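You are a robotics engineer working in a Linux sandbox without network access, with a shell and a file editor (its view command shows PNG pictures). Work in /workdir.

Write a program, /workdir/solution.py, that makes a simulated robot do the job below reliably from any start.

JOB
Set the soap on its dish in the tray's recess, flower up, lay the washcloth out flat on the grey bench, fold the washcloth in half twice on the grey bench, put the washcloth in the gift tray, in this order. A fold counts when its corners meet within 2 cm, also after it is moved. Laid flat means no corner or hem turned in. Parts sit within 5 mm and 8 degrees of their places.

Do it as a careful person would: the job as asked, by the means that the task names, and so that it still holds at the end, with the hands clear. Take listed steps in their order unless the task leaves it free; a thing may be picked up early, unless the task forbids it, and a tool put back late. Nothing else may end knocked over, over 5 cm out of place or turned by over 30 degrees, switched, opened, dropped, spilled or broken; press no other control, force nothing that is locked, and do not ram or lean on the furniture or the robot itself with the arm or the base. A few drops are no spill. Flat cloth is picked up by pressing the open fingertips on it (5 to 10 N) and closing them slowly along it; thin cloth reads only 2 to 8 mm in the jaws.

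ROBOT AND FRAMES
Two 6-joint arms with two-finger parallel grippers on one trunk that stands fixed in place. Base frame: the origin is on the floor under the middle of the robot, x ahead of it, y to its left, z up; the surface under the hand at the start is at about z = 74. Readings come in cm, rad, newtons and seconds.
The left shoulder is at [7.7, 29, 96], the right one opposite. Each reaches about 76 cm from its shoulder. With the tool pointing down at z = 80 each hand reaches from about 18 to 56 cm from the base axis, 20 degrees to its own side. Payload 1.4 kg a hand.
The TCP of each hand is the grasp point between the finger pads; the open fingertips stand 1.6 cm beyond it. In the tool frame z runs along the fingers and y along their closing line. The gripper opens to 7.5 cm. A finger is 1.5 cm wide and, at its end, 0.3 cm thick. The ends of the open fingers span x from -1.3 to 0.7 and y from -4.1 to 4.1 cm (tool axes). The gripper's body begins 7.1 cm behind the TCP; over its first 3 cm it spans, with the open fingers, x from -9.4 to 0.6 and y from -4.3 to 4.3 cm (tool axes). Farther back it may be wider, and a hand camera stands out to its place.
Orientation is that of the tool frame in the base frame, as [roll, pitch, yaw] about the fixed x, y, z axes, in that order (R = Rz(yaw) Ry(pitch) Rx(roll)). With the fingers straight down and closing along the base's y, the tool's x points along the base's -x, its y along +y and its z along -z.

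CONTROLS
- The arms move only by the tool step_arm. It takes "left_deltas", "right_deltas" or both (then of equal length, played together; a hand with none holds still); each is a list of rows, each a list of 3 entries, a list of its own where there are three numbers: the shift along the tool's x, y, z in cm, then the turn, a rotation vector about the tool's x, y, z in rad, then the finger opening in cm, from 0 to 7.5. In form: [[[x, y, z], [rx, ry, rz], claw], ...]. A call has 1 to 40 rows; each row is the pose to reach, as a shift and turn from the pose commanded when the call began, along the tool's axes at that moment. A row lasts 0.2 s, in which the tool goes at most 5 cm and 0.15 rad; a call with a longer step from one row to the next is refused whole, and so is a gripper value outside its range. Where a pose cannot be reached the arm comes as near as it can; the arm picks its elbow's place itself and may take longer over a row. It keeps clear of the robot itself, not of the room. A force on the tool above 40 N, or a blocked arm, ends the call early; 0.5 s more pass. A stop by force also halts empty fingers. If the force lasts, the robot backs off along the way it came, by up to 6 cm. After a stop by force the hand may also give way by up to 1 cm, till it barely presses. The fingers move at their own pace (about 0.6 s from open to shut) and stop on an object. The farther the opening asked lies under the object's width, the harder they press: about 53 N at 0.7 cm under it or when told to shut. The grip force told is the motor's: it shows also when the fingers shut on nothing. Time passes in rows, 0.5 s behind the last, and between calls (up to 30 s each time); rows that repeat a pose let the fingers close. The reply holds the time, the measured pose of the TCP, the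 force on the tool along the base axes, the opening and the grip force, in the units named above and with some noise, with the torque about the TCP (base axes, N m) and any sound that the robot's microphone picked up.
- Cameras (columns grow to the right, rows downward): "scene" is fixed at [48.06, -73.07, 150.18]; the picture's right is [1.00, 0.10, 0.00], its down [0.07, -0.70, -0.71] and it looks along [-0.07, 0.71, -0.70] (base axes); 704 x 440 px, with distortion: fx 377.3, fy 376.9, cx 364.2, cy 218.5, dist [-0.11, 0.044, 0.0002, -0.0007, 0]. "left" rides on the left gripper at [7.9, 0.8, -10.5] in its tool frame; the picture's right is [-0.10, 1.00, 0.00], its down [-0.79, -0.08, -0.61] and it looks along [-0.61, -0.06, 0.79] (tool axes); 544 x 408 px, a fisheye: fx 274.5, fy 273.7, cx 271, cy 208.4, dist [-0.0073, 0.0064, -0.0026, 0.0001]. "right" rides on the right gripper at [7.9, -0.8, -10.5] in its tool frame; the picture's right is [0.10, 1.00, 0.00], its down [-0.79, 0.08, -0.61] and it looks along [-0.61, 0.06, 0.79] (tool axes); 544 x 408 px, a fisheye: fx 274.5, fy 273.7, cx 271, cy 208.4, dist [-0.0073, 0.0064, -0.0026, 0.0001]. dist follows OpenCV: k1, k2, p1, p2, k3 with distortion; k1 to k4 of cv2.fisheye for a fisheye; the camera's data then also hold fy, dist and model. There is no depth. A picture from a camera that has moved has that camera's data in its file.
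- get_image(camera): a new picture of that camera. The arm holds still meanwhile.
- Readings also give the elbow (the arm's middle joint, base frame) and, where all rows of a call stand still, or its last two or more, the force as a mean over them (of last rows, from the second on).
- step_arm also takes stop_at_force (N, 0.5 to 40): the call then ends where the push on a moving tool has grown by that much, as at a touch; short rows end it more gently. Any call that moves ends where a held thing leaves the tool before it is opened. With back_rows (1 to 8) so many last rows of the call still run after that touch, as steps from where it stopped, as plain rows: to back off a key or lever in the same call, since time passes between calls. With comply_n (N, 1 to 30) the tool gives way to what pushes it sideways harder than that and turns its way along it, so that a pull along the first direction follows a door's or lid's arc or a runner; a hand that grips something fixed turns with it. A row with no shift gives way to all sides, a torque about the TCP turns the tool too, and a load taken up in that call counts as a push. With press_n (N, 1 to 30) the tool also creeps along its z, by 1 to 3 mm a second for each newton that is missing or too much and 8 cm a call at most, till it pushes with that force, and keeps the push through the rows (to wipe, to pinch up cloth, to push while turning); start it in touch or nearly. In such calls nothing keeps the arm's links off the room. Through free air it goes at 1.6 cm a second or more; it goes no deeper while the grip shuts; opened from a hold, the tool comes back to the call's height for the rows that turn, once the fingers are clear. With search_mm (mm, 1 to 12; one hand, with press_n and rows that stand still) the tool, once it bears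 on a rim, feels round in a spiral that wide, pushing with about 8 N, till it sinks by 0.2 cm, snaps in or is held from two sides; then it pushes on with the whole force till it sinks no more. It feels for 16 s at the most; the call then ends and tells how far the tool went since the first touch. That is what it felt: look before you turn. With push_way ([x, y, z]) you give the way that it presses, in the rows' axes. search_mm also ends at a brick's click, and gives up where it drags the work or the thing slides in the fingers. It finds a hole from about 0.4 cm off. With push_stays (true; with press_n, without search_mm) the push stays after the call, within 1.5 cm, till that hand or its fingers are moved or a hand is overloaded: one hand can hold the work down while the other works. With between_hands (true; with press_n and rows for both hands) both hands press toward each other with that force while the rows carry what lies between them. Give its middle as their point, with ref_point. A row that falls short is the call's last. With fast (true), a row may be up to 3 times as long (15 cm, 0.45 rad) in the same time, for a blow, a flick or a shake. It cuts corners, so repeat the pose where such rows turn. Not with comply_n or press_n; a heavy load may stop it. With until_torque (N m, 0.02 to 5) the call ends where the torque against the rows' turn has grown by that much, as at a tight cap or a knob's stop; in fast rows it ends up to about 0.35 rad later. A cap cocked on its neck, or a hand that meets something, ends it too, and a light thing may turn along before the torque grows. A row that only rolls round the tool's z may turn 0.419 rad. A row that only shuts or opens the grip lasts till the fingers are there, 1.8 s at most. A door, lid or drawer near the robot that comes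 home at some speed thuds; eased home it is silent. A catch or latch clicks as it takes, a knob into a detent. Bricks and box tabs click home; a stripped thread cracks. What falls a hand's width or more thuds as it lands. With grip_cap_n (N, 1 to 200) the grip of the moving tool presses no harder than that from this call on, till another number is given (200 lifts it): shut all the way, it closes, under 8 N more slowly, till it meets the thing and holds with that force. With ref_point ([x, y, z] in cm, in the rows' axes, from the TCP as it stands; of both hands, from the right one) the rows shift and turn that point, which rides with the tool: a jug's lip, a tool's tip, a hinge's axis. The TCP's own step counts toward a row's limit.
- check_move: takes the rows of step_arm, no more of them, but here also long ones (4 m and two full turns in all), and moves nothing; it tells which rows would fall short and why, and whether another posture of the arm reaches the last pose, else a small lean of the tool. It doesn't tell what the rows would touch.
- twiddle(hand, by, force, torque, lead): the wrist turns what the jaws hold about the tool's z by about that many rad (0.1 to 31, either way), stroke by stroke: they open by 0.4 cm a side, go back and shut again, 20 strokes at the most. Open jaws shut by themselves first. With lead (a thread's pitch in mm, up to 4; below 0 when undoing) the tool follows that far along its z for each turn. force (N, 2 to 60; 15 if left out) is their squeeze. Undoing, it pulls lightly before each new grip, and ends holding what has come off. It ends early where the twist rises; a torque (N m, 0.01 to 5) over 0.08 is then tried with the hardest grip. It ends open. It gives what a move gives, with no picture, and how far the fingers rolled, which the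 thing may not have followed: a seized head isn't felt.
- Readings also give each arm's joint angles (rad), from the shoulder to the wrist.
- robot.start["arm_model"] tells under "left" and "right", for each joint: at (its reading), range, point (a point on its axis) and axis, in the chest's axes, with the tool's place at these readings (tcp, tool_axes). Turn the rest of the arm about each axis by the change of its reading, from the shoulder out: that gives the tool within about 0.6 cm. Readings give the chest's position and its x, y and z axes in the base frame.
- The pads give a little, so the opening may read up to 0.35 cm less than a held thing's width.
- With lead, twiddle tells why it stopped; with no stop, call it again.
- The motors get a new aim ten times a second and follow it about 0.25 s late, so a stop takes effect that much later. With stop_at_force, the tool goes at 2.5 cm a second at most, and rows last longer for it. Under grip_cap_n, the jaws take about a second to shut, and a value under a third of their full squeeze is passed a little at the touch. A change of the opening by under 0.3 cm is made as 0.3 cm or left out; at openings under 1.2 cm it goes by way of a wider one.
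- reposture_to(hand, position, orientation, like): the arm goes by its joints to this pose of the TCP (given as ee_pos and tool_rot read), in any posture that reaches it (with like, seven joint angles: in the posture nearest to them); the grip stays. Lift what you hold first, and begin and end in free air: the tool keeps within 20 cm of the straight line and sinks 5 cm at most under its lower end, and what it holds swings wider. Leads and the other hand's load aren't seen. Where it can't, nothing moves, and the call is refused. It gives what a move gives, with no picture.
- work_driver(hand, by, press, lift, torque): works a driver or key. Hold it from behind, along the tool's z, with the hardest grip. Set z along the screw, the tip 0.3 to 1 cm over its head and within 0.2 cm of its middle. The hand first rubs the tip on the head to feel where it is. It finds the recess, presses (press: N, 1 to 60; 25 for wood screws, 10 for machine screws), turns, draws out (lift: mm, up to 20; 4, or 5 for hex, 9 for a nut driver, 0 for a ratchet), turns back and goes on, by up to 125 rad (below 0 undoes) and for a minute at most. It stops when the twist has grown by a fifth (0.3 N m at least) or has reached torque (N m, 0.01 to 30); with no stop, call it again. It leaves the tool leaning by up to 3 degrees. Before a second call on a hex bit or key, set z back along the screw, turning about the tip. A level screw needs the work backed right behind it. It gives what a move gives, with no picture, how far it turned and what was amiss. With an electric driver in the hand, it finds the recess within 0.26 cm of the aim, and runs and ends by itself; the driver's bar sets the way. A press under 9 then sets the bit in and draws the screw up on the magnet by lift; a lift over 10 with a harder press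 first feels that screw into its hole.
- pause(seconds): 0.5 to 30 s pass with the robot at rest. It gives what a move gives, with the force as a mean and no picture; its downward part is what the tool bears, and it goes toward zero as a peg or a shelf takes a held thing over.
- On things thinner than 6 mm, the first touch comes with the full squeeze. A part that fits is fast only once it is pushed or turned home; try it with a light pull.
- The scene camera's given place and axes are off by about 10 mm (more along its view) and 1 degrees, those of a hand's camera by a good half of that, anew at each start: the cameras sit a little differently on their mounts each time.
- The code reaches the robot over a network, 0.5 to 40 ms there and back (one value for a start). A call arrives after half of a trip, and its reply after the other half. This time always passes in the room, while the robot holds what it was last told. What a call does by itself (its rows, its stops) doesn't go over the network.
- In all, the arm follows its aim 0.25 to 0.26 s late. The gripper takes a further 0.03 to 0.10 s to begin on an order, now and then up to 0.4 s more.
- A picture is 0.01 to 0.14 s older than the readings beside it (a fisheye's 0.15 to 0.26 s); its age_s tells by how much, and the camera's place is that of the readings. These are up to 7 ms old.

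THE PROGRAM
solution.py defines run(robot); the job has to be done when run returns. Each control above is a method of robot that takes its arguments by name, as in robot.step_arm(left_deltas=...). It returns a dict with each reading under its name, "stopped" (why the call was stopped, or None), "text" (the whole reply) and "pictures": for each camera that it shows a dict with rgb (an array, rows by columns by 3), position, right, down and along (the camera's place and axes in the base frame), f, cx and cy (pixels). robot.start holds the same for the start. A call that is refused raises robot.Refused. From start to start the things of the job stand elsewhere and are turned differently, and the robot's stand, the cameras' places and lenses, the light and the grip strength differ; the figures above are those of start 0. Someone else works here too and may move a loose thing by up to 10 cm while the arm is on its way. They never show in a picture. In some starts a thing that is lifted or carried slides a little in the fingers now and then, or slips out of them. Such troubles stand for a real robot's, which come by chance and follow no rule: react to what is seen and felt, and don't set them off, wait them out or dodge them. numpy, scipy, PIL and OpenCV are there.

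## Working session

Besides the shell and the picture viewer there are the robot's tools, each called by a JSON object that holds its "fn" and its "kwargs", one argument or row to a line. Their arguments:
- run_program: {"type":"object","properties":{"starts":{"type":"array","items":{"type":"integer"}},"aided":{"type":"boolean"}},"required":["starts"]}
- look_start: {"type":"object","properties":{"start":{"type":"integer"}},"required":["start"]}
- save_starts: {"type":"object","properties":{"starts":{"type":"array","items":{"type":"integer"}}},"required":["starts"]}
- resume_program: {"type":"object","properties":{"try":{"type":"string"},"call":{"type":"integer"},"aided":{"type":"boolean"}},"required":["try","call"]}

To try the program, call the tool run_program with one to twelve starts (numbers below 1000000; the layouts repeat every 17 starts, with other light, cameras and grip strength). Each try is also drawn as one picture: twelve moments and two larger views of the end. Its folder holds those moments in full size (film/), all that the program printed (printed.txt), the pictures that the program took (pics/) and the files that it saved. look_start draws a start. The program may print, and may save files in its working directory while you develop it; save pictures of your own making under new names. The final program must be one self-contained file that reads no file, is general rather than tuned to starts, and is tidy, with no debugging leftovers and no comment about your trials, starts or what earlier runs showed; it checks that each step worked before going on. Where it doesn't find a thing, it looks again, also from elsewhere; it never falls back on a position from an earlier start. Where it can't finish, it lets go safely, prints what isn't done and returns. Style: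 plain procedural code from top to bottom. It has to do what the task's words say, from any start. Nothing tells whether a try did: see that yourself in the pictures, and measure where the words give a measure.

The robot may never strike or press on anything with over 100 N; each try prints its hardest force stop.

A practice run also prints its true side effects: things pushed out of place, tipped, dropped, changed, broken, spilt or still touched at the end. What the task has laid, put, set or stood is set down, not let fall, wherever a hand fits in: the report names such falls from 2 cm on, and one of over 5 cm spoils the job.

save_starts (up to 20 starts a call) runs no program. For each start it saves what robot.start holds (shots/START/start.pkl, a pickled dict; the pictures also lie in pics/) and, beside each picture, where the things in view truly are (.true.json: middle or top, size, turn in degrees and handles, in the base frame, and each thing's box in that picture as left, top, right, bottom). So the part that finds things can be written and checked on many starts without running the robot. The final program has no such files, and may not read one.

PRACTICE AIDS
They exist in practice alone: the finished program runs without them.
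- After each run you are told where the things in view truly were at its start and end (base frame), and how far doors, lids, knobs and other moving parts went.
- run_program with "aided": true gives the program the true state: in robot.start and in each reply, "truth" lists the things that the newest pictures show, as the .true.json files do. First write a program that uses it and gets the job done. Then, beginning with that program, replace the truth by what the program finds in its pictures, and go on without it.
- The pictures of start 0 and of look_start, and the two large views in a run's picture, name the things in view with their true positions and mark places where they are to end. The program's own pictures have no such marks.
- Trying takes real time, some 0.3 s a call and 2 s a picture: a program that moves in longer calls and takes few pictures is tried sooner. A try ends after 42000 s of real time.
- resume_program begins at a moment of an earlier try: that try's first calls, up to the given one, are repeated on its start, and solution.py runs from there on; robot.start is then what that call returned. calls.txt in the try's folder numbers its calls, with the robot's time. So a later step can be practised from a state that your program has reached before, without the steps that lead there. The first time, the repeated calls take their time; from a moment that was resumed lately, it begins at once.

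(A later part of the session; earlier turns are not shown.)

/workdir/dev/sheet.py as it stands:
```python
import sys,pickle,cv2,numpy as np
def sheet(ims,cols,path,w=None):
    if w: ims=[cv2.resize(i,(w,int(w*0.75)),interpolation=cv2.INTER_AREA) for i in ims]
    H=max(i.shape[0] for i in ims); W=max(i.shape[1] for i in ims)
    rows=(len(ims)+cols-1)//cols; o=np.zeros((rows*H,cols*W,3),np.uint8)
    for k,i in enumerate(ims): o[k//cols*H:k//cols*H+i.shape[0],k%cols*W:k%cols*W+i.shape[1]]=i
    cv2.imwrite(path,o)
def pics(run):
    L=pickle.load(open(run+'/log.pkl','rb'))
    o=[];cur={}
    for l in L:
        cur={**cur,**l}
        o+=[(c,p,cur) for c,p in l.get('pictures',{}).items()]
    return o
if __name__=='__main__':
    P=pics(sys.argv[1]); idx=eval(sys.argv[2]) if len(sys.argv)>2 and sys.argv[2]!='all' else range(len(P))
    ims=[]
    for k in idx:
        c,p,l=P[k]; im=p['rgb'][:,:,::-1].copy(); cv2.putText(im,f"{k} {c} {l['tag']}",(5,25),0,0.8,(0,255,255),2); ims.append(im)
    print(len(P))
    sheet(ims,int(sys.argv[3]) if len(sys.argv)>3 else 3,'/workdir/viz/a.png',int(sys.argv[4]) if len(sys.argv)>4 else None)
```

```bash
cd /workdir && cat src/30_cam* src/45_find*
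```

```text
# ---------------------------------------------------------------- pictures

def to_pixels(lens, points):
    """Pixels of points given in the camera's own axes."""
    k = lens["dist"]
    if lens["model"] == "fisheye":
        radius = np.hypot(points[..., 0], points[..., 1]) + 1e-9
        angle = np.arctan2(radius, points[..., 2])
        square = angle ** 2
        scale = angle * (1 + square * (k[0] + square * (k[1] + square * (k[2] + square * k[3])))) / radius
        x, y = points[..., 0] * scale, points[..., 1] * scale
    else:
        depth = np.maximum(points[..., 2], 1e-3)
        a, b = np.clip(points[..., 0] / depth, -2, 2), np.clip(points[..., 1] / depth, -2, 2)
        square = a * a + b * b
        scale = 1 + square * (k[0] + square * (k[1] + square * k[4]))
        x = a * scale + 2 * k[2] * a * b + k[3] * (square + 2 * a * a)
        y = b * scale + k[2] * (square + 2 * b * b) + 2 * k[3] * a * b
    return np.stack([lens["f"] * x + lens["cx"], lens["fy"] * y + lens["cy"]], -1)


def project(view, points):
    return to_pixels(view, (np.asarray(points) - view["eye"]) @ view["frame"])


def sight_lines(view, pixels):
    """The directions, in the base frame, that pixels look along."""
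    pixels = np.asarray(pixels, np.float64)
    matrix = np.array([[view["f"], 0, view["cx"]], [0, view["fy"], view["cy"]], [0, 0, 1]])
    undistort = cv2.fisheye.undistortPoints if view["model"] == "fisheye" else cv2.undistortPoints
    flat = undistort(pixels.reshape(-1, 1, 2), matrix, np.array(view["dist"], np.float64)).reshape(-1, 2)
    return (unit(np.c_[flat, np.ones(len(flat))]) @ view["frame"].T).reshape(pixels.shape[:-1] + (3,))


def on_level(view, pixels, z):
    lines = sight_lines(view, pixels)
    return view["eye"] + lines * ((z - view["eye"][2]) / np.minimum(lines[..., 2:], -1e-3))


def sample(image, pixels):
    return map_coordinates(image, [pixels[..., 1], pixels[..., 0]], order=1, mode="nearest")


def in_picture(view, pixels, border=3):
    height, width = view["gray"].shape
    return ((pixels[..., 0] > border) & (pixels[..., 0] < width - 1 - border)
            & (pixels[..., 1] > border) & (pixels[..., 1] < height - 1 - border))


def camera_errors(camera):
    return state.get("scene_errors", np.zeros(6)) if camera == "scene" else arms[camera]["errors"]


def camera_place(view, errors):
    """A camera's true place and axes, given the errors of its mount and of the arm that carries it."""
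    eye, frame = view["mount"]
    eye, frame = eye + errors[-6:-3], spin(errors[-3:]) @ frame
    if view["camera"] == "scene":
        return eye, frame
    place, axes = true_kinematics(view["camera"], view["joints"], errors)
    return place + axes @ eye, axes @ frame


def make_view(camera, picture):
    """A picture with its camera's true place and its colours as tints against the bench's."""
    view = {key: picture[key] for key in ("f", "fy", "cx", "cy", "dist", "model")}
    eye = np.array(picture["position"])
    frame = spin(spin_of(np.array([picture["right"], picture["down"], picture["along"]]).T))
    view.update(camera=camera, mount=(eye, frame))
    if camera != "scene":
        place, axes = read_tool(camera)
        mount = arms[camera].setdefault("mount", ((eye - place) @ axes, axes.T @ frame))
        view.update(mount=mount, joints=read_joints(camera), opening=opening_of(camera))
    view["eye"], view["frame"] = camera_place(view, camera_errors(camera))
    rgb = picture["rgb"].astype(np.float32)
    smooth = np.log(cv2.GaussianBlur(rgb, (0, 0), 0.8) + 5)
    tint = smooth[..., :2] - smooth[..., 1:]
    gray = rgb.mean(2)
    if camera not in state["bench_tint"]:
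        state["bench_tint"][camera] = bench_tint(tint, gray)
    bench = state["bench_tint"][camera]
    red, yellow = tint[..., 0] - bench[0], tint[..., 1] - bench[1]
    view.update(rgb=rgb * np.exp([-bench[0], 0, bench[1]]).astype(np.float32), gray=gray, red=red, yellow=yellow)
    view["wood"] = (red > 0.12) & (yellow > 0.16) & (gray > 25)
    view["cloth"] = ramp(yellow, 0.07, 0.22) * (red < 0.08) * (gray > 20) * (rgb[..., 0] < 248)
    rosy = ramp(red - 0.7 * yellow, 0.08, 0.16) * (gray > 20)
    view["dish"] = np.minimum(rosy, ramp(yellow, 0.11, 0.22))
    view["soap"] = np.min([rosy, ramp(yellow, 0.24, 0.12), ramp(red, 0.13, 0.22)], 0)
    view["bench"] = (np.abs(red) < 0.055) & (np.abs(yellow) < 0.09) & (gray > 30)
    level = cv2.GaussianBlur(gray, (0, 0), 1.0)
    dark = (level < 68) & (yellow < 0.14) & (red < 0.25) & ((cv2.GaussianBlur(red, (0, 0), 1.5) > 0.04) | (level < 30))
    thin = np.ones((2, 2) if camera == "scene" else (5, 5), np.uint8)
    view["dark"] = cv2.dilate(cv2.morphologyEx(dark.astype(np.uint8), cv2.MORPH_OPEN, thin), np.ones((5, 5), np.uint8))
    view["glare"] = (rgb[..., 0] > 243) * ramp(yellow, 0.2, 0.1) * ramp(red, -0.03, 0.03)
    return view


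def bench_tint(tint, gray):
    """The bench is the greenest of the large grey areas."""
    grey = tint[(gray > 70) & (gray < 235) & (np.abs(tint[..., 1] - 0.04) < 0.12) & (np.abs(tint[..., 0] + 0.05) < 0.2)]
    greenest = grey[grey[:, 0] < np.percentile(grey[:, 0], 10) + 0.04]
    return np.median(greenest, 0)


def look(camera):
    if camera != "scene":
        come_to_rest(camera)
    return make_view(camera, state["robot"].get_image(camera=camera)["pictures"][camera])


def top_view(view, layer, grid, z):
    """A layer of a picture as it lies on a level; where the picture does not reach it is NaN."""
    pixels = project(view, np.dstack([grid, np.full(grid.shape[:2], z)])).astype(np.float32)
    return cv2.remap(np.asarray(layer, np.float32), pixels[..., 0], pixels[..., 1], cv2.INTER_LINEAR,
                     borderValue=(np.nan,) * 3)


def make_grid(low, high, cell):
    return np.dstack(np.meshgrid(np.arange(low[0], high[0], cell), np.arange(low[1], high[1], cell), indexing="ij"))


# ---------------------------------------------------------------- boxes and their outlines

def placed(place, points):
    """Points of a thing that stands at [x, y, z of its foot, yaw], in the base frame."""
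    return np.asarray(points) @ yawed(place[3]).T + place[:3]


def box_outline(size, eye, step):
    """Points on a box's outline as seen from an eye (in the box's axes), with the edges' directions."""
    half, middle = size / 2, UP * size[2] / 2
    eye = eye - middle
    points, directions = [], []
    for a in range(3):
        b, c = (a + 1) % 3, (a + 2) % 3
        for sign_b, sign_c in ((1, 1), (1, -1), (-1, 1), (-1, -1)):
            if (sign_b * eye[b] > half[b]) != (sign_c * eye[c] > half[c]):
                edge = np.zeros((max(int((size[a] - 0.6) / step), 1), 3))
                edge[:, a] = np.linspace(-1, 1, len(edge) + 2)[1:-1] * (half[a] - 0.2)
                edge[:, b], edge[:, c] = sign_b * half[b], sign_c * half[c]
                points.append(edge + middle)
                directions.append(np.tile(np.eye(3)[a], (len(edge), 1)))
    return np.vstack(points), np.vstack(directions)


def outline_in(view, place, size, step=0.8):
    """A box's outline points, their pixels and the outward normals there."""
    points, directions = box_outline(size, (view["eye"] - place[:3]) @ yawed(place[3]), step)
    pixels = project(view, placed(place, points))
    along = unit(project(view, placed(place, points + 0.05 * directions)) - pixels)
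    normals = np.c_[along[:, 1], -along[:, 0]]
    inward = project(view, placed(place, points + 0.02 * (UP * size[2] / 2 - points))) - pixels
    return points, pixels, normals * -np.sign((inward * normals).sum(1, keepdims=True))


def steepest_fall(layer, pixels, normals, reach, allowed=None):
    """Along each normal, the pixel where a layer falls most steeply, and by how much a pixel."""
    steps = np.arange(-reach - 2, reach + 2.01, 0.5)
    probes = pixels[:, None] + steps[None, :, None] * normals[:, None]
    fall = -2 * gaussian_filter1d(sample(layer, probes), 2, axis=1, order=1)
    merit = fall * (1 - 0.3 * np.abs(steps) / (reach + 2))
    if allowed is not None:
        merit = merit * allowed(probes, normals[:, None])
    rows, best = np.arange(len(pixels)), merit.argmax(1).clip(1, len(steps) - 2)
    before, peak, after = (fall[rows, best + i] for i in (-1, 0, 1))
    shift = np.clip(0.5 * (before - after) / np.minimum(before - 2 * peak + after, -1e-6), -1, 1)
    return probes[rows, best] + 0.5 * shift[:, None] * normals, merit[rows, best]


def wood_edges(view, place, size, reach):
    """The outline points of a wooden box that are seen, with their normals and the pixels found."""
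    points, pixels, normals = outline_in(view, place, size)
    wood = view["wood"].astype(np.float32)
    found, merit = steepest_fall(
        view["rgb"][..., 0] - view["rgb"][..., 2], pixels, normals, reach,
        lambda probes, out: (sample(wood, probes + 4 * out) < 0.5) & (sample(wood, probes - 2 * out) > 0.5))
    good = (merit > 4) & in_picture(view, pixels) & in_picture(view, found) & (sample(view["dark"], found) == 0)
    return points[good], normals[good], found[good]


def find_box(views, size, avoid=None):
    """Searches the bench for a wooden box: wood inside its rim and none outside. Gives its place and score."""
    cell, band = 0.5, 1.5
    grid = make_grid((5, -75), (90, 70), cell)
    wood = sum(np.nan_to_num(top_view(view, view["wood"], grid, BENCH_Z + 0.7 * size[2]), nan=0.3) for view in views)
    wood = wood / len(views) * (length(np.abs(grid) - [6, 20]) < 75)
    if avoid is not None:
        wood[(np.abs((grid - avoid[:2]) @ yawed(avoid[3])[:2, :2]) < TRAY_SIZE[:2] / 2 + 4).all(2)] = 0
    patch = make_grid((-23, -23), (23 + cell / 2,) * 2, cell)
    best = (None, -np.inf)
    for yaw in range(-90, 90, 3):
        beyond = (np.abs(patch @ yawed(yaw)[:2, :2]) - size[:2] / 2).max(2)
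        inside, outside = beyond < -0.5, (beyond > 0.8) & (beyond < 0.8 + 2 * band)
        kernel = (inside / inside.sum() - outside / outside.sum()).astype(np.float32)
        scores = cv2.filter2D(wood, -1, kernel, borderType=cv2.BORDER_CONSTANT)
        at = np.unravel_index(scores.argmax(), scores.shape)
        if scores[at] > best[1]:
            best = np.r_[grid[at], BENCH_Z, yaw], scores[at]
    return best


def refine_box(views, place, size, reaches=(12, 6, 3)):
    """Fits a wooden box's place on the bench to its outline. Gives the place and the share of it that fits."""
    def misses(change, edges):
        trial = place + np.insert(change, 2, 0)
        return np.concatenate([((project(view, placed(trial, points)) - found) * normals).sum(1)
                               for view, (points, normals, found) in zip(views, edges)] + [0.01 * change])

    for reach in reaches:
        edges = [wood_edges(view, place, size, reach) for view in views]
        fit = least_squares(misses, np.zeros(3), args=(edges,), loss="cauchy", f_scale=max(0.7, reach / 5))
        place = place + np.insert(fit.x, 2, 0)
    whole = sum(len(outline_in(view, place, size)[0]) for view in views)
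    return place, np.sum(np.abs(fit.fun[:-3]) < 1.5) / whole


# ---------------------------------------------------------------- seeing the bench, the dish and the soap

MAP_CELL = 0.2
MAP = make_grid((10, -60), (80, 55), MAP_CELL)


def mapped(view, layer, z):
    """A picture's layer on the map of the bench; NaN where the robot hides it or the picture ends."""
    return top_view(view, np.where(view["dark"] > 0, np.nan, view[layer]), MAP, z)


def on_map(layer, points):
    return map_coordinates(np.asarray(layer, np.float32), np.moveaxis((np.asarray(points)[..., :2] - MAP[0, 0]) / MAP_CELL, -1, 0),
                           order=1, mode="nearest")


def distance_to(mask):
    return cv2.distanceTransform((~mask).astype(np.uint8), cv2.DIST_L2, 5) * MAP_CELL


def beyond_box(points, place, size):
    """How far points lie outside a box's ground plan."""
    return (np.abs((np.asarray(points)[..., :2] - place[:2]) @ yawed(place[3])[:2, :2]) - size[:2] / 2).max(-1)


def on_tray(offset, tray=None):
    """The place that lies at an offset in the tray's own axes."""
    tray = world["tray"] if tray is None else tray
    return np.r_[placed(tray, offset), tray[3]]


def find_front_edge(view):
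    bare = np.nan_to_num(top_view(view, view["bench"], MAP, BENCH_Z)).mean(1)
    rise = gaussian_filter1d(bare, 3, order=1)
    return MAP[np.argmax(rise * (MAP[:, 0, 0] < world["tray"][0] - 12)), 0, 0]


def follow_box(view, name, size):
    """Follows the tray or the board in a picture if it has been moved."""
    place, share = refine_box([view], world[name], size, (4, 3))
    if share < 0.45:
        found, score = find_box([view], size, avoid=world["tray"] if name == "board" else None)
        if score > 0.4:
            place, share = max((place, share), refine_box([view], found, size), key=lambda fit: fit[1])
    change = length(place[:2] - world[name][:2]) + abs(wrap(place[3] - world[name][3], 180)) / 4
    if share > 0.3 and change > 0.6:
        world[name] = np.r_[place[:3], world[name][3] + wrap(place[3] - world[name][3], 180)]


def check_boxes():
    """Takes a picture with the fixed camera and checks the places of the tray and the board in it."""
    view = look("scene")
    follow_box(view, "tray", TRAY_SIZE)
    if world["board"] is not None:
        follow_box(view, "board", BOARD_SIZE)
    return view


def level_under(thing, place):
    """The height of what a thing at this place would stand on."""
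    if beyond_box(place, world["tray"], TRAY_SIZE) < 0:
        if length(place[:2] - on_tray(RECESS)[:2]) < 2.0:
            return BENCH_Z + RECESS[2] + DISH_SLATS * (thing == "soap")
        in_compartment = (place[:2] - world["tray"][:2]) @ towards(world["tray"][3]) > DIVIDER_AT
        return BENCH_Z + (COMPARTMENT[2] if in_compartment else TRAY_SIZE[2])
    on_board = world["board"] is not None and beyond_box(place, world["board"], BOARD_SIZE) < 0
    return BENCH_Z + BOARD_SIZE[2] * on_board


def beyond_thing(thing, points, heights):
    """How far points, in a thing's own axes, lie outside its sections at these heights."""
    if thing == "soap":
        return length(points) - SOAP_RADIUS
    outside = (np.abs(points) - DISH_SIZE[:2] / 2).max(-1)
    between_bars = DISH_SIZE[1] / 2 - DISH_BAR - np.abs(points[..., 1])
    return np.where(heights[:, None] > DISH_SLATS - 0.1, np.maximum(outside, between_bars), outside)


def fit_thing(view, thing, place, free_height=False):
    """Fits the dish's or the soap's silhouette to a picture. Gives its place and how well the two overlap."""
    top = SOAP_HEIGHT if thing == "soap" else DISH_SIZE[2]
    rim = BENCH_Z + TRAY_SIZE[2] - place[2]
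    sunk = rim if 0 < rim < 0.7 and beyond_box(place, world["tray"], TRAY_SIZE) < 0 else 0.0
    heights = np.r_[np.linspace(sunk, 1.75, 5), 2.1, top]
    place = np.array(place, float)
    for blur in (0.8, 0.3, 0.0):
        middle = place[:3] + UP * top / 2
        scale = length(middle - view["eye"]) / view["f"]
        steps = np.linspace(-1, 1, 61) * (7.5 if thing == "dish" else 5.0) / scale
        pixels = project(view, middle) + np.dstack(np.meshgrid(steps, steps)).reshape(-1, 2)
        known = in_picture(view, pixels, 1) & (sample(view["dark"], pixels) == 0)
        if thing == "dish":
            known &= sample(view["soap"], pixels) < 0.3
        if known.sum() < 300 or (middle - view["eye"]) @ view["frame"][:, 2] < 3:
            return place, 0.0
        seen = sample(view[thing], pixels)
        if thing == "soap":
            seen = np.maximum(seen, sample(view["glare"], pixels))
            seen = cv2.morphologyEx(seen.reshape(61, 61), cv2.MORPH_CLOSE, np.ones((5, 5))).ravel()
        seen, lines = seen[known], sight_lines(view, pixels[known])
        slants = lines[:, :2] / np.minimum(lines[:, 2:], -0.05)

        def drawn(trial):
            points = view["eye"][:2] + slants * (trial[2] + heights - view["eye"][2])[:, None, None]
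            outside = beyond_thing(thing, (points - trial[:2]) @ yawed(trial[3])[:2, :2], heights).min(0)
            return 0.5 - 0.5 * np.tanh(outside / (blur + 1.2 * scale))

        free = np.array([1, 1, free_height and blur < 0.5, 10 * (thing == "dish")])
        fit = least_squares(lambda change: np.r_[drawn(place + change * free) - seen, 0.1 * change], np.zeros(4),
                            diff_step=1e-3, ftol=1e-4, max_nfev=25)
        place += fit.x * free
    return place, np.minimum(drawn(place), seen).sum() / max(np.maximum(drawn(place), seen).sum(), 100.0)


def spot_thing(view, thing):
    """The place of the dish or the soap in a picture, or None."""
    mask = (mapped(view, thing, BENCH_Z + 2.0) > 0.5) & (MAP[..., 0] > world["front"] - 1)
    mask = cv2.morphologyEx(mask.astype(np.uint8), cv2.MORPH_CLOSE, np.ones((5, 5), np.uint8))
    count, labels, stats, _ = cv2.connectedComponentsWithStats(mask)
    areas = stats[:, cv2.CC_STAT_AREA] * MAP_CELL ** 2
    fits = []
    for label in [i for i in np.argsort(-areas) if i > 0 and 8 < areas[i] < 160][:4]:
        pixel = project(view, np.r_[MAP[labels == label].mean(0), BENCH_Z + 2.0])
        place = on_level(view, pixel, BENCH_Z + 4.5)
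        if beyond_box(place, world["tray"], TRAY_SIZE) > 0:
            place = on_level(view, pixel, BENCH_Z + 1.2)
        for yaw in (0, 60, 120) if thing == "dish" else (0,):
            found, _ = fit_thing(view, thing, np.r_[place[:2], level_under(thing, place), yaw])
            fits.append(fit_thing(view, thing, np.r_[found[:2], level_under(thing, found), found[3]]))
    fits = [fit for fit in fits if fit[1] > 0.7 and fit[0][0] > world["front"]]
    return max(fits, key=lambda fit: fit[1])[0] if fits else None


def lookouts(hand):
    """Poses from which a hand's camera overlooks its side of the bench."""
    return [np.r_[x, y * SIDE[hand], 104, yaw * SIDE[hand], pitch, 0, OPEN]
            for x, y, yaw, pitch in ((30, 22, 0, 0), (44, 14, -10, 15), (52, 26, 0, 25))]


def find_thing(thing):
    """Looks for the dish or the soap with the fixed camera and then with the hands'. Gives its place or None."""
    park(*HANDS)
    place = spot_thing(check_boxes(), thing)
    for hand in HANDS:
        for pose in lookouts(hand):
            if place is None:
                move(hand, pose)
                place = spot_thing(look(hand), thing)
        park(hand)
    return place


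def shows_flower(view, soap):
    """Whether the soap's upper face has a pattern of light and dark."""
    patch = make_grid((-1.7, -1.7), (1.7, 1.7), 0.1)
    face = top_view(view, view["gray"], soap[:2] + patch, soap[2] + SOAP_HEIGHT)[length(patch) < 1.7]
    return np.nanpercentile(face, 10) < 0.8 * np.nanpercentile(face, 90)
```

```bash
cd /workdir && cat src/50_things*; cat dev/harness.py
```

```text
# ---------------------------------------------------------------- moving the dish and the soap

WIDTH = {"dish": DISH_SIZE[0], "soap": 2 * SOAP_RADIUS}
GRIP_HEIGHT = 1.1
PITCHES = (0, 6, -6, 12, -12, 18, -18, 24, 30, 36)


def room_around(thing, place):
    """For each point of the bench, the distance to the nearest thing but this one, and to the cloth."""
    view = look("scene")
    cloth = mapped(view, "cloth", BENCH_Z + 1.0) > 0.5
    taken = cloth | (mapped(view, "dish", BENCH_Z + 1.2) > 0.5) | (mapped(view, "soap", BENCH_Z + 1.2) > 0.5)
    taken &= length(MAP - place[:2]) > (5.6 if thing == "dish" else 3.6)
    taken = cv2.morphologyEx(taken.astype(np.uint8), cv2.MORPH_OPEN, np.ones((3, 3), np.uint8)) > 0
    taken |= beyond_box(MAP, world["tray"], TRAY_SIZE) < 0
    world.update(room=distance_to(taken), heap=cv2.morphologyEx(cloth.astype(np.uint8), cv2.MORPH_OPEN, np.ones((9, 9), np.uint8)))


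def grips(hand, thing, place, pitch, spare=0.0):
    """The poses of this pitch, with reach to spare, in which a hand holds a thing at a place; the roomiest first."""
    out = outward(hand, place)
    turns = wrap(place[3] + np.array([90, -90]) - out) if thing == "dish" else np.array([0, 25, -25, 50, -50, 75, -75])
    poses = [np.r_[place[:2], place[2] + GRIP_HEIGHT + abs(pitch) / 150, out + turn, pitch, 0, OPEN] for turn in turns]
    poses = [pose for pose in poses
             if clear_of_beam(pose, spare) and all(reachable(hand, raised(pose, up), margin=spare / 9) for up in (0, 4))]

    def cramped(pose):
        fingers = pose[:2] + np.outer([-4.2, 4.2], across(towards(pose[3])))
        return -min(on_map(world["room"], fingers).min(), 1.5) + abs(pose[3] - out) / 200

    return sorted(poses, key=cramped)


def common_pitch(hand, thing, places, spare):
    """The least pitch with which a hand holds a thing upright at all these places, or None."""
    return next((pitch for pitch in PITCHES if all(grips(hand, thing, place, pitch, spare) for place in places)), None)


def free_places(thing):
    """Places on the bare bench with room for a thing, the nearest to the right arm first."""
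    room = np.minimum(world["room"], MAP[..., 0] - max(world["front"], BEAM_FRONT + 2))
    if world["board"] is not None:
        room = np.minimum(room, beyond_box(MAP, world["board"], BOARD_SIZE) + 1.0)
    points, room = MAP[::6, ::6].reshape(-1, 2), room[::6, ::6].ravel()
    cost = length(points - arms["right"]["base"][:2]).clip(45) + length(points - arms["left"]["base"][:2]).clip(45)
    cost += 4 * np.maximum((7.0 if thing == "dish" else 5.5) - room, 0) + 0.05 * points[:, 1]
    return [np.r_[points[i], BENCH_Z, 0] for i in np.argsort(cost)[:150] if room[i] > (4.5 if thing == "dish" else 3.5)]


def plan_move(thing, place, goal, spare):
    """The next move toward a goal, as hand, pitch and where to set the thing down; None if it is out of reach."""
    direct = common_pitch("right", thing, (place, goal), spare)
    if direct is not None and direct <= 24:
        return "right", direct, goal
    best = (np.inf, None)
    for spot in free_places(thing)[:12] if common_pitch("left", thing, [place], spare) is not None else []:
        for yaw in range(-90, 90, 15) if thing == "dish" else (0,):
            stop = np.r_[spot[:3], yaw]
            second = common_pitch("right", thing, (stop, goal), spare)
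            first = None if second is None else common_pitch("left", thing, (place, stop), spare)
            if first is not None and abs(first) + 2 * abs(second) < best[0]:
                best = abs(first) + 2 * abs(second), ("left", first, stop)
        if best[0] <= 24:
            break
    if direct is not None and 2 * direct <= best[0] + 12:
        return "right", direct, goal
    return best[1]


def draw_nearer(thing, place):
    """Draws a thing that no grip reaches toward the bench's middle, with the fingertips pressed on top of it."""
    hand = min(HANDS, key=lambda hand: length(place[:2] - arms[hand]["base"][:2]))
    out = outward(hand, place)
    middle = np.array([max(world["front"] + 9, 36), 8 * SIDE[hand]])
    ways = [towards(heading(middle - place[:2]) + turn) for turn in (0, 15, -15, 30, -30, 45, -45)]
    room = world["room"] if world["board"] is None else np.minimum(
        world["room"], np.abs(beyond_box(MAP, world["board"], BOARD_SIZE)))
    way = max(ways, key=lambda way: min(on_map(room, [place[:2] + 9 * way])[0], 6.0))
    top = place[2] + (DISH_SLATS if thing == "dish" else SOAP_HEIGHT)
    pose = pitched(hand, np.r_[place[:2], top + 1.2, out, 0, 0, 2.0], most=50)
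    if pose is None:
        raise GiveUp(f"the {thing} is out of reach")
    if travel(hand, raised(pose, 3)) or not settle(hand, pose, within=0.3):
        return
    start = aim_of(hand)
    press(hand, 6, [start] * 8 + line(start, shifted(start, 9 * way), step=0.6))
    lift_off(hand, 5.0, step=2.0)


def holds(hand, thing):
    return abs(opening_of(hand) - WIDTH[thing] + 0.15) < 0.5


def sight_near(hand, thing, place):
    """The place of a thing that is expected close under the hand, or None."""
    view = look(hand)
    found, overlap = fit_thing(view, thing, place)
    if overlap < 0.85 or length(found[:2] - place[:2]) > 2.5:
        found = spot_thing(view, thing)
    if found is None:
        return None
    lying, overlap = fit_thing(view, thing, found, free_height=True)
    return lying if lying[2] > found[2] + 0.9 and overlap > 0.8 else found


def pick_up(hand, thing, place, pitch):
    """Grips a thing and lifts it a little. Tells whether the hand holds it."""
    for _ in range(3):
        poses = grips(hand, thing, place, pitch)
        if not poses:
            return False
        near = length(aim_of(hand)[:2] - place[:2]) < 4 and abs(aim_of(hand)[3] - poses[0][3]) < 20
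        if (move if near else travel)(hand, raised(poses[0], 4.0)):
            return False
        expected, place = place, sight_near(hand, thing, place)
        if place is None:
            return False
        if length(place[:2] - expected[:2]) < 1.5:
            break
    poses = grips(hand, thing, place, pitch)
    if not poses:
        return False
    pose = min(poses, key=lambda pose: abs(pose[3] - aim_of(hand)[3]))
    if not settle(hand, raised(pose, 2.2), within=0.2):
        return False
    blocked = move(hand, shifted(aim_of(hand), pose[:3] - true_tool(hand)[0]), step=0.8)
    if not blocked and true_tool(hand)[0][2] < pose[2] + 0.7:
        settle(hand, pose, tries=1, from_here=True)
        set_opening(hand, 0.0, grip_cap_n=35)
        state["readings"].update(state["robot"].pause(seconds=0.5))
        state["held"] = in_hand(hand, place)
        if holds(hand, thing) and not move(hand, raised(aim_of(hand), 1.5), step=1.0) and holds(hand, thing):
            return True
    release(hand)
    return False


def in_hand(hand, place):
    """A held thing's place from the fingertips, along the hand's heading. The jaws centre and square it."""
    pose = true_pose(hand)
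    return np.r_[(place[:2] - pose[:2]) @ towards(pose[3]), 0, place[2] - pose[2], 90]


def check_in_hand(hand, thing):
    """Measures again where the held thing sits in the fingers."""
    view, pose = look(hand), true_pose(hand)
    expected = np.r_[placed(pose[:4], state["held"][:3]), pose[3] + 90]
    found, overlap = fit_thing(view, thing, expected)
    if overlap > 0.75:
        state["held"] = in_hand(hand, found)
    return view


def release(hand):
    play({hand: [opened(aim_of(hand), opening) for opening in (6.2, 6.8, OPEN, OPEN)]})
    lift_off(hand, 4.5, step=1.5)


def carrying_height(start, goal):
    """How high a thing's foot is carried: over the tray's rim, and over the cloth where that lies in the way."""
    way = np.linspace(start[:2], goal[:2], 40)
    over_cloth = on_map(distance_to(world["heap"] > 0), way).min() < 1.5
    over_tray = beyond_box(way, world["tray"], TRAY_SIZE).min() < 5
    over_others = on_map(world["room"], way).min() < 4
    return max(BENCH_Z + (7.5 if over_cloth else 4.4 if over_tray else 4.0 if over_others else 2.0), goal[2] + 1.5)


def holding_pose(hand, thing, goal, pitch):
    """The pose in which the hand has the held thing at a goal, or None."""
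    poses = grips(hand, thing, goal, pitch)
    if not poses:
        return None
    pose = min(poses, key=lambda pose: abs(pose[3] - aim_of(hand)[3]))
    return np.r_[goal[:3] - yawed(pose[3]) @ state["held"][:3], pose[3:6], 0.0]


def bring_over(hand, thing, goal, pitch):
    """Carries the held thing to just above a goal. Gives the picture taken there, or None."""
    pose, start = holding_pose(hand, thing, goal, pitch), aim_of(hand)
    if pose is None:
        return None
    above = raised(pose, carrying_height(start, goal) - goal[2])
    start[2] = max(start[2], above[2])
    if move(hand, start, above, raised(pose, 1.2), step=2.5) or not holds(hand, thing):
        return None
    return check_in_hand(hand, thing)


def set_down(hand, thing, goal, pitch, within=0.3, feel=False):
    """Lowers the held thing onto its goal, where asked feeling for the recess, and lets go of it."""
    pose = holding_pose(hand, thing, goal, pitch)
    if pose is None or not settle(hand, raised(pose, 1.0), within) or not holds(hand, thing):
        return False
    rows = [aim_of(hand)] * 7
    if feel:
        turns = np.linspace(0, 2.5, 21)
        radii = np.interp(turns, [0, 1.5, 2.25, 2.5], [0, 1, 1, 0])
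        rows += [shifted(rows[0], yawed(goal[3])[:2, :2] @ (radius * towards(360 * turn) * [0.4, 0.6]))
                 for turn, radius in zip(turns, radii)] + rows[:2]
    press(hand, 3, rows)
    release(hand)
    return True


def goal_of(thing, tray=None):
    return on_tray(RECESS if thing == "dish" else world["dish"] + UP * DISH_SLATS, tray)


def set_into_tray(hand, thing, pitch):
    """Sets the held thing down in its place, by where the hand's camera sees the tray."""
    for _ in range(3):
        view = bring_over(hand, thing, goal_of(thing), pitch)
        if view is None:
            return False
        tray, share = refine_box([view], world["tray"], TRAY_SIZE)
        if share > 0.25:
            return set_down(hand, thing, goal_of(thing, tray), pitch, within=0.08, feel=thing == "dish")
        move(hand, raised(aim_of(hand), 12))
        follow_box(look(hand), "tray", TRAY_SIZE)
    return False


def set_on_bench(hand, thing, place, pitch):
    return bring_over(hand, thing, place, pitch) is not None and set_down(hand, thing, place, pitch)


def seated(thing, place):
    """Looks at a thing in the tray from close by and tells whether it sits in its place."""
    goal = goal_of(thing)
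    if length(place[:2] - goal[:2]) > 2.0:
        return False
    views = []
    for yaw, pitch in ((0, 0), (60, 10)):
        travel("right", pose_at(goal[:2] + 3 * towards(goal[3] + yaw), goal[2] + 9, goal[3] + yaw, pitch, opening=OPEN))
        views.append(look("right"))
    misses = []
    for view in views:
        tray = refine_box([view], world["tray"], TRAY_SIZE, (10, 6, 3))[0]
        goal = goal_of(thing, tray)
        place, overlap = fit_thing(view, thing, goal)
        if overlap < 0.7:
            return False
        misses.append(np.r_[(place[:3] - goal[:3]) @ yawed(goal[3]), wrap(place[3] - goal[3], 180)])
    miss = np.mean(misses, 0)
    print(f"the {thing} is {miss[0]:.2f}, {miss[1]:.2f} cm from its place")
    if thing == "dish":
        world["dish"] = RECESS + miss[:3] / 2
    elif not shows_flower(views[-1], place):
        raise GiveUp("the soap does not lie flower up")
    return np.abs(miss[:2]).max() < 0.3 and abs(miss[3]) < 5


def put_in_tray(thing):
    """Brings the dish into the recess, or the soap onto the dish, by as many moves as that takes."""
    spare = 0.8
    for _ in range(12):
        place = find_thing(thing)
        if place is None:
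            uncover(thing)
            continue
        room_around(thing, place)
        if seated(thing, place):
            return
        plan = plan_move(thing, place, goal_of(thing), spare)
        if plan is None:
            draw_nearer(thing, place)
            continue
        hand, pitch, stop = plan
        if not pick_up(hand, thing, place, pitch):
            spare = min(spare + 0.3, 1.7)
            continue
        done = set_into_tray(hand, thing, pitch) if hand == "right" else set_on_bench(hand, thing, stop, pitch)
        if not done and not (holds(hand, thing) and set_on_bench(hand, thing, place, pitch)):
            put_down_here(hand, thing)
    raise GiveUp(f"the {thing} would not sit in its place")


def put_down_here(hand, thing):
    """Ends a move that went wrong: what the hand still holds is lowered till it stands."""
    if holds(hand, thing):
        press(hand, 3, [aim_of(hand)] * 30)
    release(hand)

# ================================================================ DEV HARNESS
import re, builtins, os, pickle, traceback, time
np.set_printoptions(precision=1, suppress=True, linewidth=200)
DEV = {'tag': '', 'views': [], 'truth': {}, 'calls': 0, 'log': [], 'odd': []}
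def print(*a):
    with open('out.txt', 'a') as f: builtins.print('[%.0f #%d]' % (state.get('readings', {}).get('time_s', 0), DEV['calls']), *a, file=f)
def tag(t): DEV['tag'] = t
def _truth(r):
    t = r.get('truth')
    if isinstance(t, dict): t = t.get('things')
    for x in t or []: DEV['truth'][x['name']] = x
def truth(n): return DEV['truth'].get(n)
class Proxy:
    def __init__(s, r): s.r = r; s.start = r.start; s.Refused = r.Refused; _truth(r.start)
    def __getattr__(s, n):
        def f(**k):
            DEV['calls'] += 1
            r = getattr(s.r, n)(**k); _truth(r)
            if r.get('stopped'): print('STOPPED', DEV['tag'], r['stopped'], {a: b for a, b in k.items() if 'deltas' not in a})
            odd = [l for l in r.get('text', '').splitlines() if not re.match(r'(time_s|left_|right_|chest|left joints|right joints|picture|truth|scene:|left:|right:)', l)]
            if odd and n != 'get_image' and not r.get('stopped'): DEV['odd'].append((DEV['calls'], DEV['tag'], odd))
            if any('short' in l or 'reach' in l for l in odd): print('ODD', DEV['tag'], ' / '.join(odd)[:300])
            if n != 'get_image': DEV['log'].append((DEV['calls'], DEV['tag'], {a: b for a, b in r.items() if a not in ('pictures', 'truth', 'text')}))
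            return r
        return f
_make_view = make_view
def make_view(camera, picture):
    v = _make_view(camera, picture)
    who = '>'.join(DEV['stack'])
    DEV['views'].append(dict(camera=camera, picture=picture, readings={a: b for a, b in state['readings'].items() if a not in ('pictures', 'truth', 'text')},
        tag=DEV['tag'] or who, who=who, truth=dict(DEV['truth']), call=DEV['calls'], world=pickle.loads(pickle.dumps(world))))
    return v
def cal_state():
    return dict(arms={h: {k: arms[h][k] for k in ('errors', 'tip', 'mount') if k in arms[h]} for h in HANDS}, scene=state.get('scene_errors'), tint=state['bench_tint'], world=dict(world))
def load_cal(c):
    for h in HANDS:
        arms[h].update(c['arms'][h]); set_errors(h, arms[h]['errors']); take_bearings(h)
    state.update(scene_errors=c['scene'], bench_tint=c['tint']); world.update(c['world'])
def key_of(robot): return '%.2f_%.1f_%.1f' % (robot.start['pictures']['scene']['f'], *robot.start['pictures']['scene']['position'][:2])
def quick_cal():
    k = key_of(state['robot'])
    if k in CALS:
        load_cal(pickle.loads(CALS[k])); move_both({h: opened(rest_pose(h), OPEN) for h in HANDS})
    else:
        calibrate(); pickle.dump((k, cal_state()), open('cal.pkl', 'wb'))
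def corners(t=''):
    c = truth('washcloth'); C = np.array(c['own_corners'])
    print(t, 'corners', C.tolist(), 'open', c['lies_open'], 'top', c['top_z'], 'sides', length(C - np.roll(C, 1, 0)))
    return C
def _traced(name):
    f = globals()[name]
    def g(*a, **k):
        DEV['stack'].append(name); DEV['tag'] = '>'.join(DEV['stack'][-3:])
        try:
            r = f(*a, **k)
            if name in HOOK and DEV['truth']: HOOK[name](r, *a)
            if name in ('pick_up', 'set_down', 'pinch', 'scoop', 'plan_move', 'draw_nearer'):
                print('.', name, a[0], r if name != 'plan_move' else r and (r[:2], r[2].round(1).tolist()), *([opening_of(a[0])] if a[0] in HANDS else []))
            return r
        finally:
            DEV['stack'].pop(); DEV['tag'] = '>'.join(DEV['stack'][-3:])
    globals()[name] = g
def _seated(r, thing, *a):
    if not DEV['views'][-1]['who'].endswith('seated'): return
    t = truth('wooden gift tray'); d = truth('soap dish' if thing == 'dish' else 'round soap'); y = wrap(t['yaw'], 180)
    print('TRUE', thing, r, np.round((np.array(d['centre'][:2]) - t['centre'][:2]) @ yawed(y)[:2, :2] - RECESS[:2], 2).tolist(), d['foot_top_z'][0], 'tilt', d['tilt'])
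def _sheet(*a):
    c = truth('washcloth'); C = np.array(c['own_corners']); D = length(C[:, None] - C)
    print('TRUE cloth', C.tolist(), 'open', c['lies_open'], 'top', c['top_z'], 'gaps', np.sort(D[np.triu_indices(4, 1)]))
HOOK = {'seated': _seated, 'measure_sheet': _sheet, 'lay_in_tray': _sheet} if True else {}
DEV['stack'] = []
for _n in 'set_into_tray calibrate find_thing pick_up set_down seated draw_nearer plan_move uncover pinch scoop take_edge take_a_corner trail_out take_beside_tip take_neighbouring_corner lay_toward_robot lay_flat measure_sheet sight_corner fold_in_half fold_again lay_in_tray find_cloth check_in_hand'.split():
    if _n in globals(): _traced(_n)
_run = globals().get('run')
def run(robot):
    r = Proxy(robot)
    try:
        if 'exp' in globals():
            begin(r); exp(r)
        else: _run(r)
    except Exception:
        print(traceback.format_exc()[-1500:])
    finally:
        pickle.dump(dict(views=DEV['views'], cal=cal_state(), start={a: b for a, b in robot.start.items() if a != 'pictures'}, log=DEV['log'], odd=DEV['odd']), open('log.pkl', 'wb'))
```

```bash
cd /workdir && cat dev/b9.py dev/off.py dev/crop.py dev/sm.py dev/ed.py; ls runs | tail -30; cat shots/0/pics/*scene.true.json | head -80
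```

```text
import sys; sys.path.insert(0,'/workdir/dev')
from off import *
for run,k in (('015_start4',29),('015_start0',28),('015_start0',60),('015_start3',28)):
    V=load(run); world.update(V[k]['world']); shape=cloth_shape([mv(V[k-1]),mv(V[k])])
    angles, inward, crooked = bends(shape); points = shape["points"]
    merit = length(points - shape["middle"]) / 5 - np.abs(angles - 88) / 20 - np.minimum(crooked, 1.0) / 0.25
    merit -= np.maximum(length(points - arms["right"]["base"][:2]) - 57, 0) + np.maximum(world["front"] - points[:, 0], 0)
    b=np.argmax(merit); way=inward[b]; place=points[b]+2.3*way; off=wrap(heading(way)-outward('right',place)); turn = off if abs(off) < 100 else wrap(off, 180)
    C=np.array(V[k]['truth']['washcloth']['own_corners']); c=np.argmin(length(points-C[2,:2]))
    print(run,points[b],angles[b],crooked[b],merit[b],'way',heading(way),'turn',turn,joints_for('right',pose_at(place,75.3,outward('right',place)+turn)),'| true corner',C[2],points[c],angles[c],crooked[c],merit[c])
"""offline: from off import *; V=load('runs/006_start0') -> views (made lazily)"""
import sys,pickle,glob,os,time
os.chdir('/workdir')
exec(''.join(open(f).read() for f in sorted(glob.glob('src/*.py'))))
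np.set_printoptions(precision=2,suppress=True,linewidth=200)
from sheet import sheet
class _R: pass
def load(run):
    L=pickle.load(open((run if run.startswith('runs') else 'runs/'+run)+'/log.pkl','rb')); r=_R(); r.start=L['start']; begin(r); c=L['cal']
    for h in HANDS: arms[h].update(c['arms'][h]); set_errors(h,arms[h]['errors'])
    state.update(bench_tint=c['tint']); world.update(c['world'])
    if c['scene'] is not None: state['scene_errors']=c['scene']
    return L['views']
def mv(e):
    state['readings']=e['readings']; v=make_view(e['camera'],e['picture']); v['e']=e; return v
def top(e,centre,half=30,cell=0.15,z=74.3,marks=True):
    v=e if 'eye' in e else mv(e); e=v['e']; g=make_grid(np.array(centre)-half,np.array(centre)+half,cell)[::-1,::-1]
    im=np.nan_to_num(top_view(v,e['picture']['rgb'][:,:,::-1].astype(np.float32),g,z)).astype(np.uint8).copy()
    px=lambda p:tuple(int(x) for x in((g[0,0]-np.array(p)[:2])/cell)[::-1])
    t=e['truth'].get('washcloth')
    if t and marks:
        for i,c in enumerate(t['own_corners']):
            q=on_level(v,project(v,np.array(c))[None],z)[0]; cv2.circle(im,px(q),3,(0,0,255),-1); cv2.putText(im,str(i),px(q),0,.6,(0,255,255),2)
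    return im,px
"""crop.py RUNGLOBS TAGREGEX cols size half : raw picture crops centred on the true cloth"""
import sys,re; sys.path.insert(0,'/workdir/dev')
from off import *
a=sys.argv[1:]+[None]*5; ims=[]; W=int(a[3] or 300); half=float(a[4] or 14)
if os.path.exists('viz/a.png'): os.remove('viz/a.png')
for run in sum([sorted(glob.glob('runs/'+g)) for g in a[0].split(',')],[]):
    V=load(run)
    for k,e in enumerate(V):
        if re.search(a[1],f"{k}:{e['camera']}:{e['tag']}:"):
            c=e['truth']['washcloth']; im=top(e,c['centre'][:2],half,2*half/W,z=75.0)[0][:W,:W]
            cv2.putText(im,f"s{run.split('start')[1]} {k} {e['camera'][0]} {e['tag'][-26:]}",(3,14),0,.45,(0,255,255),1); ims.append(im)
print(len(ims)); sheet(ims,int(a[2] or 5),'viz/a.png')
import sys,re,glob
pat=sys.argv[2]
for run in sum([sorted(glob.glob('/workdir/runs/'+g)) for g in sys.argv[1].split(',')],[]):
    o=[]
    try: L=open(run+'/out.txt').read().splitlines()
    except OSError: continue
    for l in L:
        if re.search(pat,l):
            l=re.sub(r'^\[\d+ #(\d+)\] ',r'#\1 ' if 'STOP' in l else '',l); l=re.sub(r'; the commanded.*','',l); l=re.sub(r'corners.*open','open',l); l=re.sub(r'(\d\.\d\d)\d+',r'\1',l); l=l.replace('pinch ','').replace('stopped in ','').replace('the readings are from after the stop','')
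            o.append(re.sub(' +',' ',l.strip()))
    print('==',run.split('start')[-1],' | '.join(o))
def sub(f,a,b):
    f='/workdir/src/'+f if '/' not in f else f
    s=open(f).read(); assert s.count(a)==1,(f,a,s.count(a)); open(f,'w').write(s.replace(a,b))
def fn(f,name,text):
    """replace top-level function name by text"""
    import re
    f='/workdir/src/'+f; s=open(f).read(); m=re.search(r'^def %s\(.*?(?=^\S|\Z)'%name,s[0:],re.S|re.M)
    a=s.index('def %s('%name); m=re.search(r'\n\n\n|\Z',s[a:]); b=a+m.start()
    open(f,'w').write(s[:a]+text.strip('\n')+(s[b:] if m.group() else '\n'))
009_start60
009_start9
010_start0
010_start1
010_start11
010_start12
010_start14
010_start15
010_start2
010_start4
010_start5
010_start6
010_start7
010_start8
011_start7
012_start7
013_start7
014_start7
015_start0
015_start10
015_start11
015_start12
015_start2
015_start3
015_start4
015_start5
015_start6
015_start7
015_start8
015_start9
{"time_s": 0.0, "things": [{"name": "wooden gift tray", "centre": [55.9, -31.4, 75.7], "size": [29.6, 21.2, 3.4], "yaw": 173.0, "tilt": 0, "foot_top_z": [74.0, 77.4], "box": [341, 271, 490, 391]}, {"name": "soap dish", "centre": [54.0, 34.5, 76.1], "size": [5.6, 8.6, 2.5], "yaw": -3.0, "tilt": 0, "foot_top_z": [74.9, 77.4], "box": [404, 140, 423, 162]}, {"name": "round soap", "centre": [48.8, 8.3, 75.2], "size": [5.0, 5.0, 2.4], "yaw": -11.0, "tilt": 0, "foot_top_z": [74.0, 76.4], "box": [387, 195, 403, 211]}, {"name": "washcloth", "centre": [52.7, -4.7, 76.4], "corners": [[57.0, -16.8, 75.9], [60.1, 2.3, 76.5], [51.7, 5.4, 75.7], [49.0, -19.6, 75.3]], "top_z": 80.5, "own_corners": [[55.6, 1.1, 74.3], [46.8, -4.0, 74.3], [49.0, -19.6, 75.3], [58.9, 1.4, 74.3]], "lies_open": 0.31, "box": [382, 208, 441, 281]}, {"name": "grey bench", "top": [73.5, -3.5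, 74.0], "size": [122.0, 80.0], "yaw": -90.0}, {"name": "gift tray", "top": [60.1, -31.9, 74.6], "size": [19.6, 19.6], "yaw": 173.0}, {"name": "dish board", "centre": [53.7, 29.5, 74.4], "size": [22.0, 11.0, 0.9], "yaw": -93.0, "tilt": 0, "foot_top_z": [74.0, 74.9], "box": [393, 143, 430, 186]}]}
```

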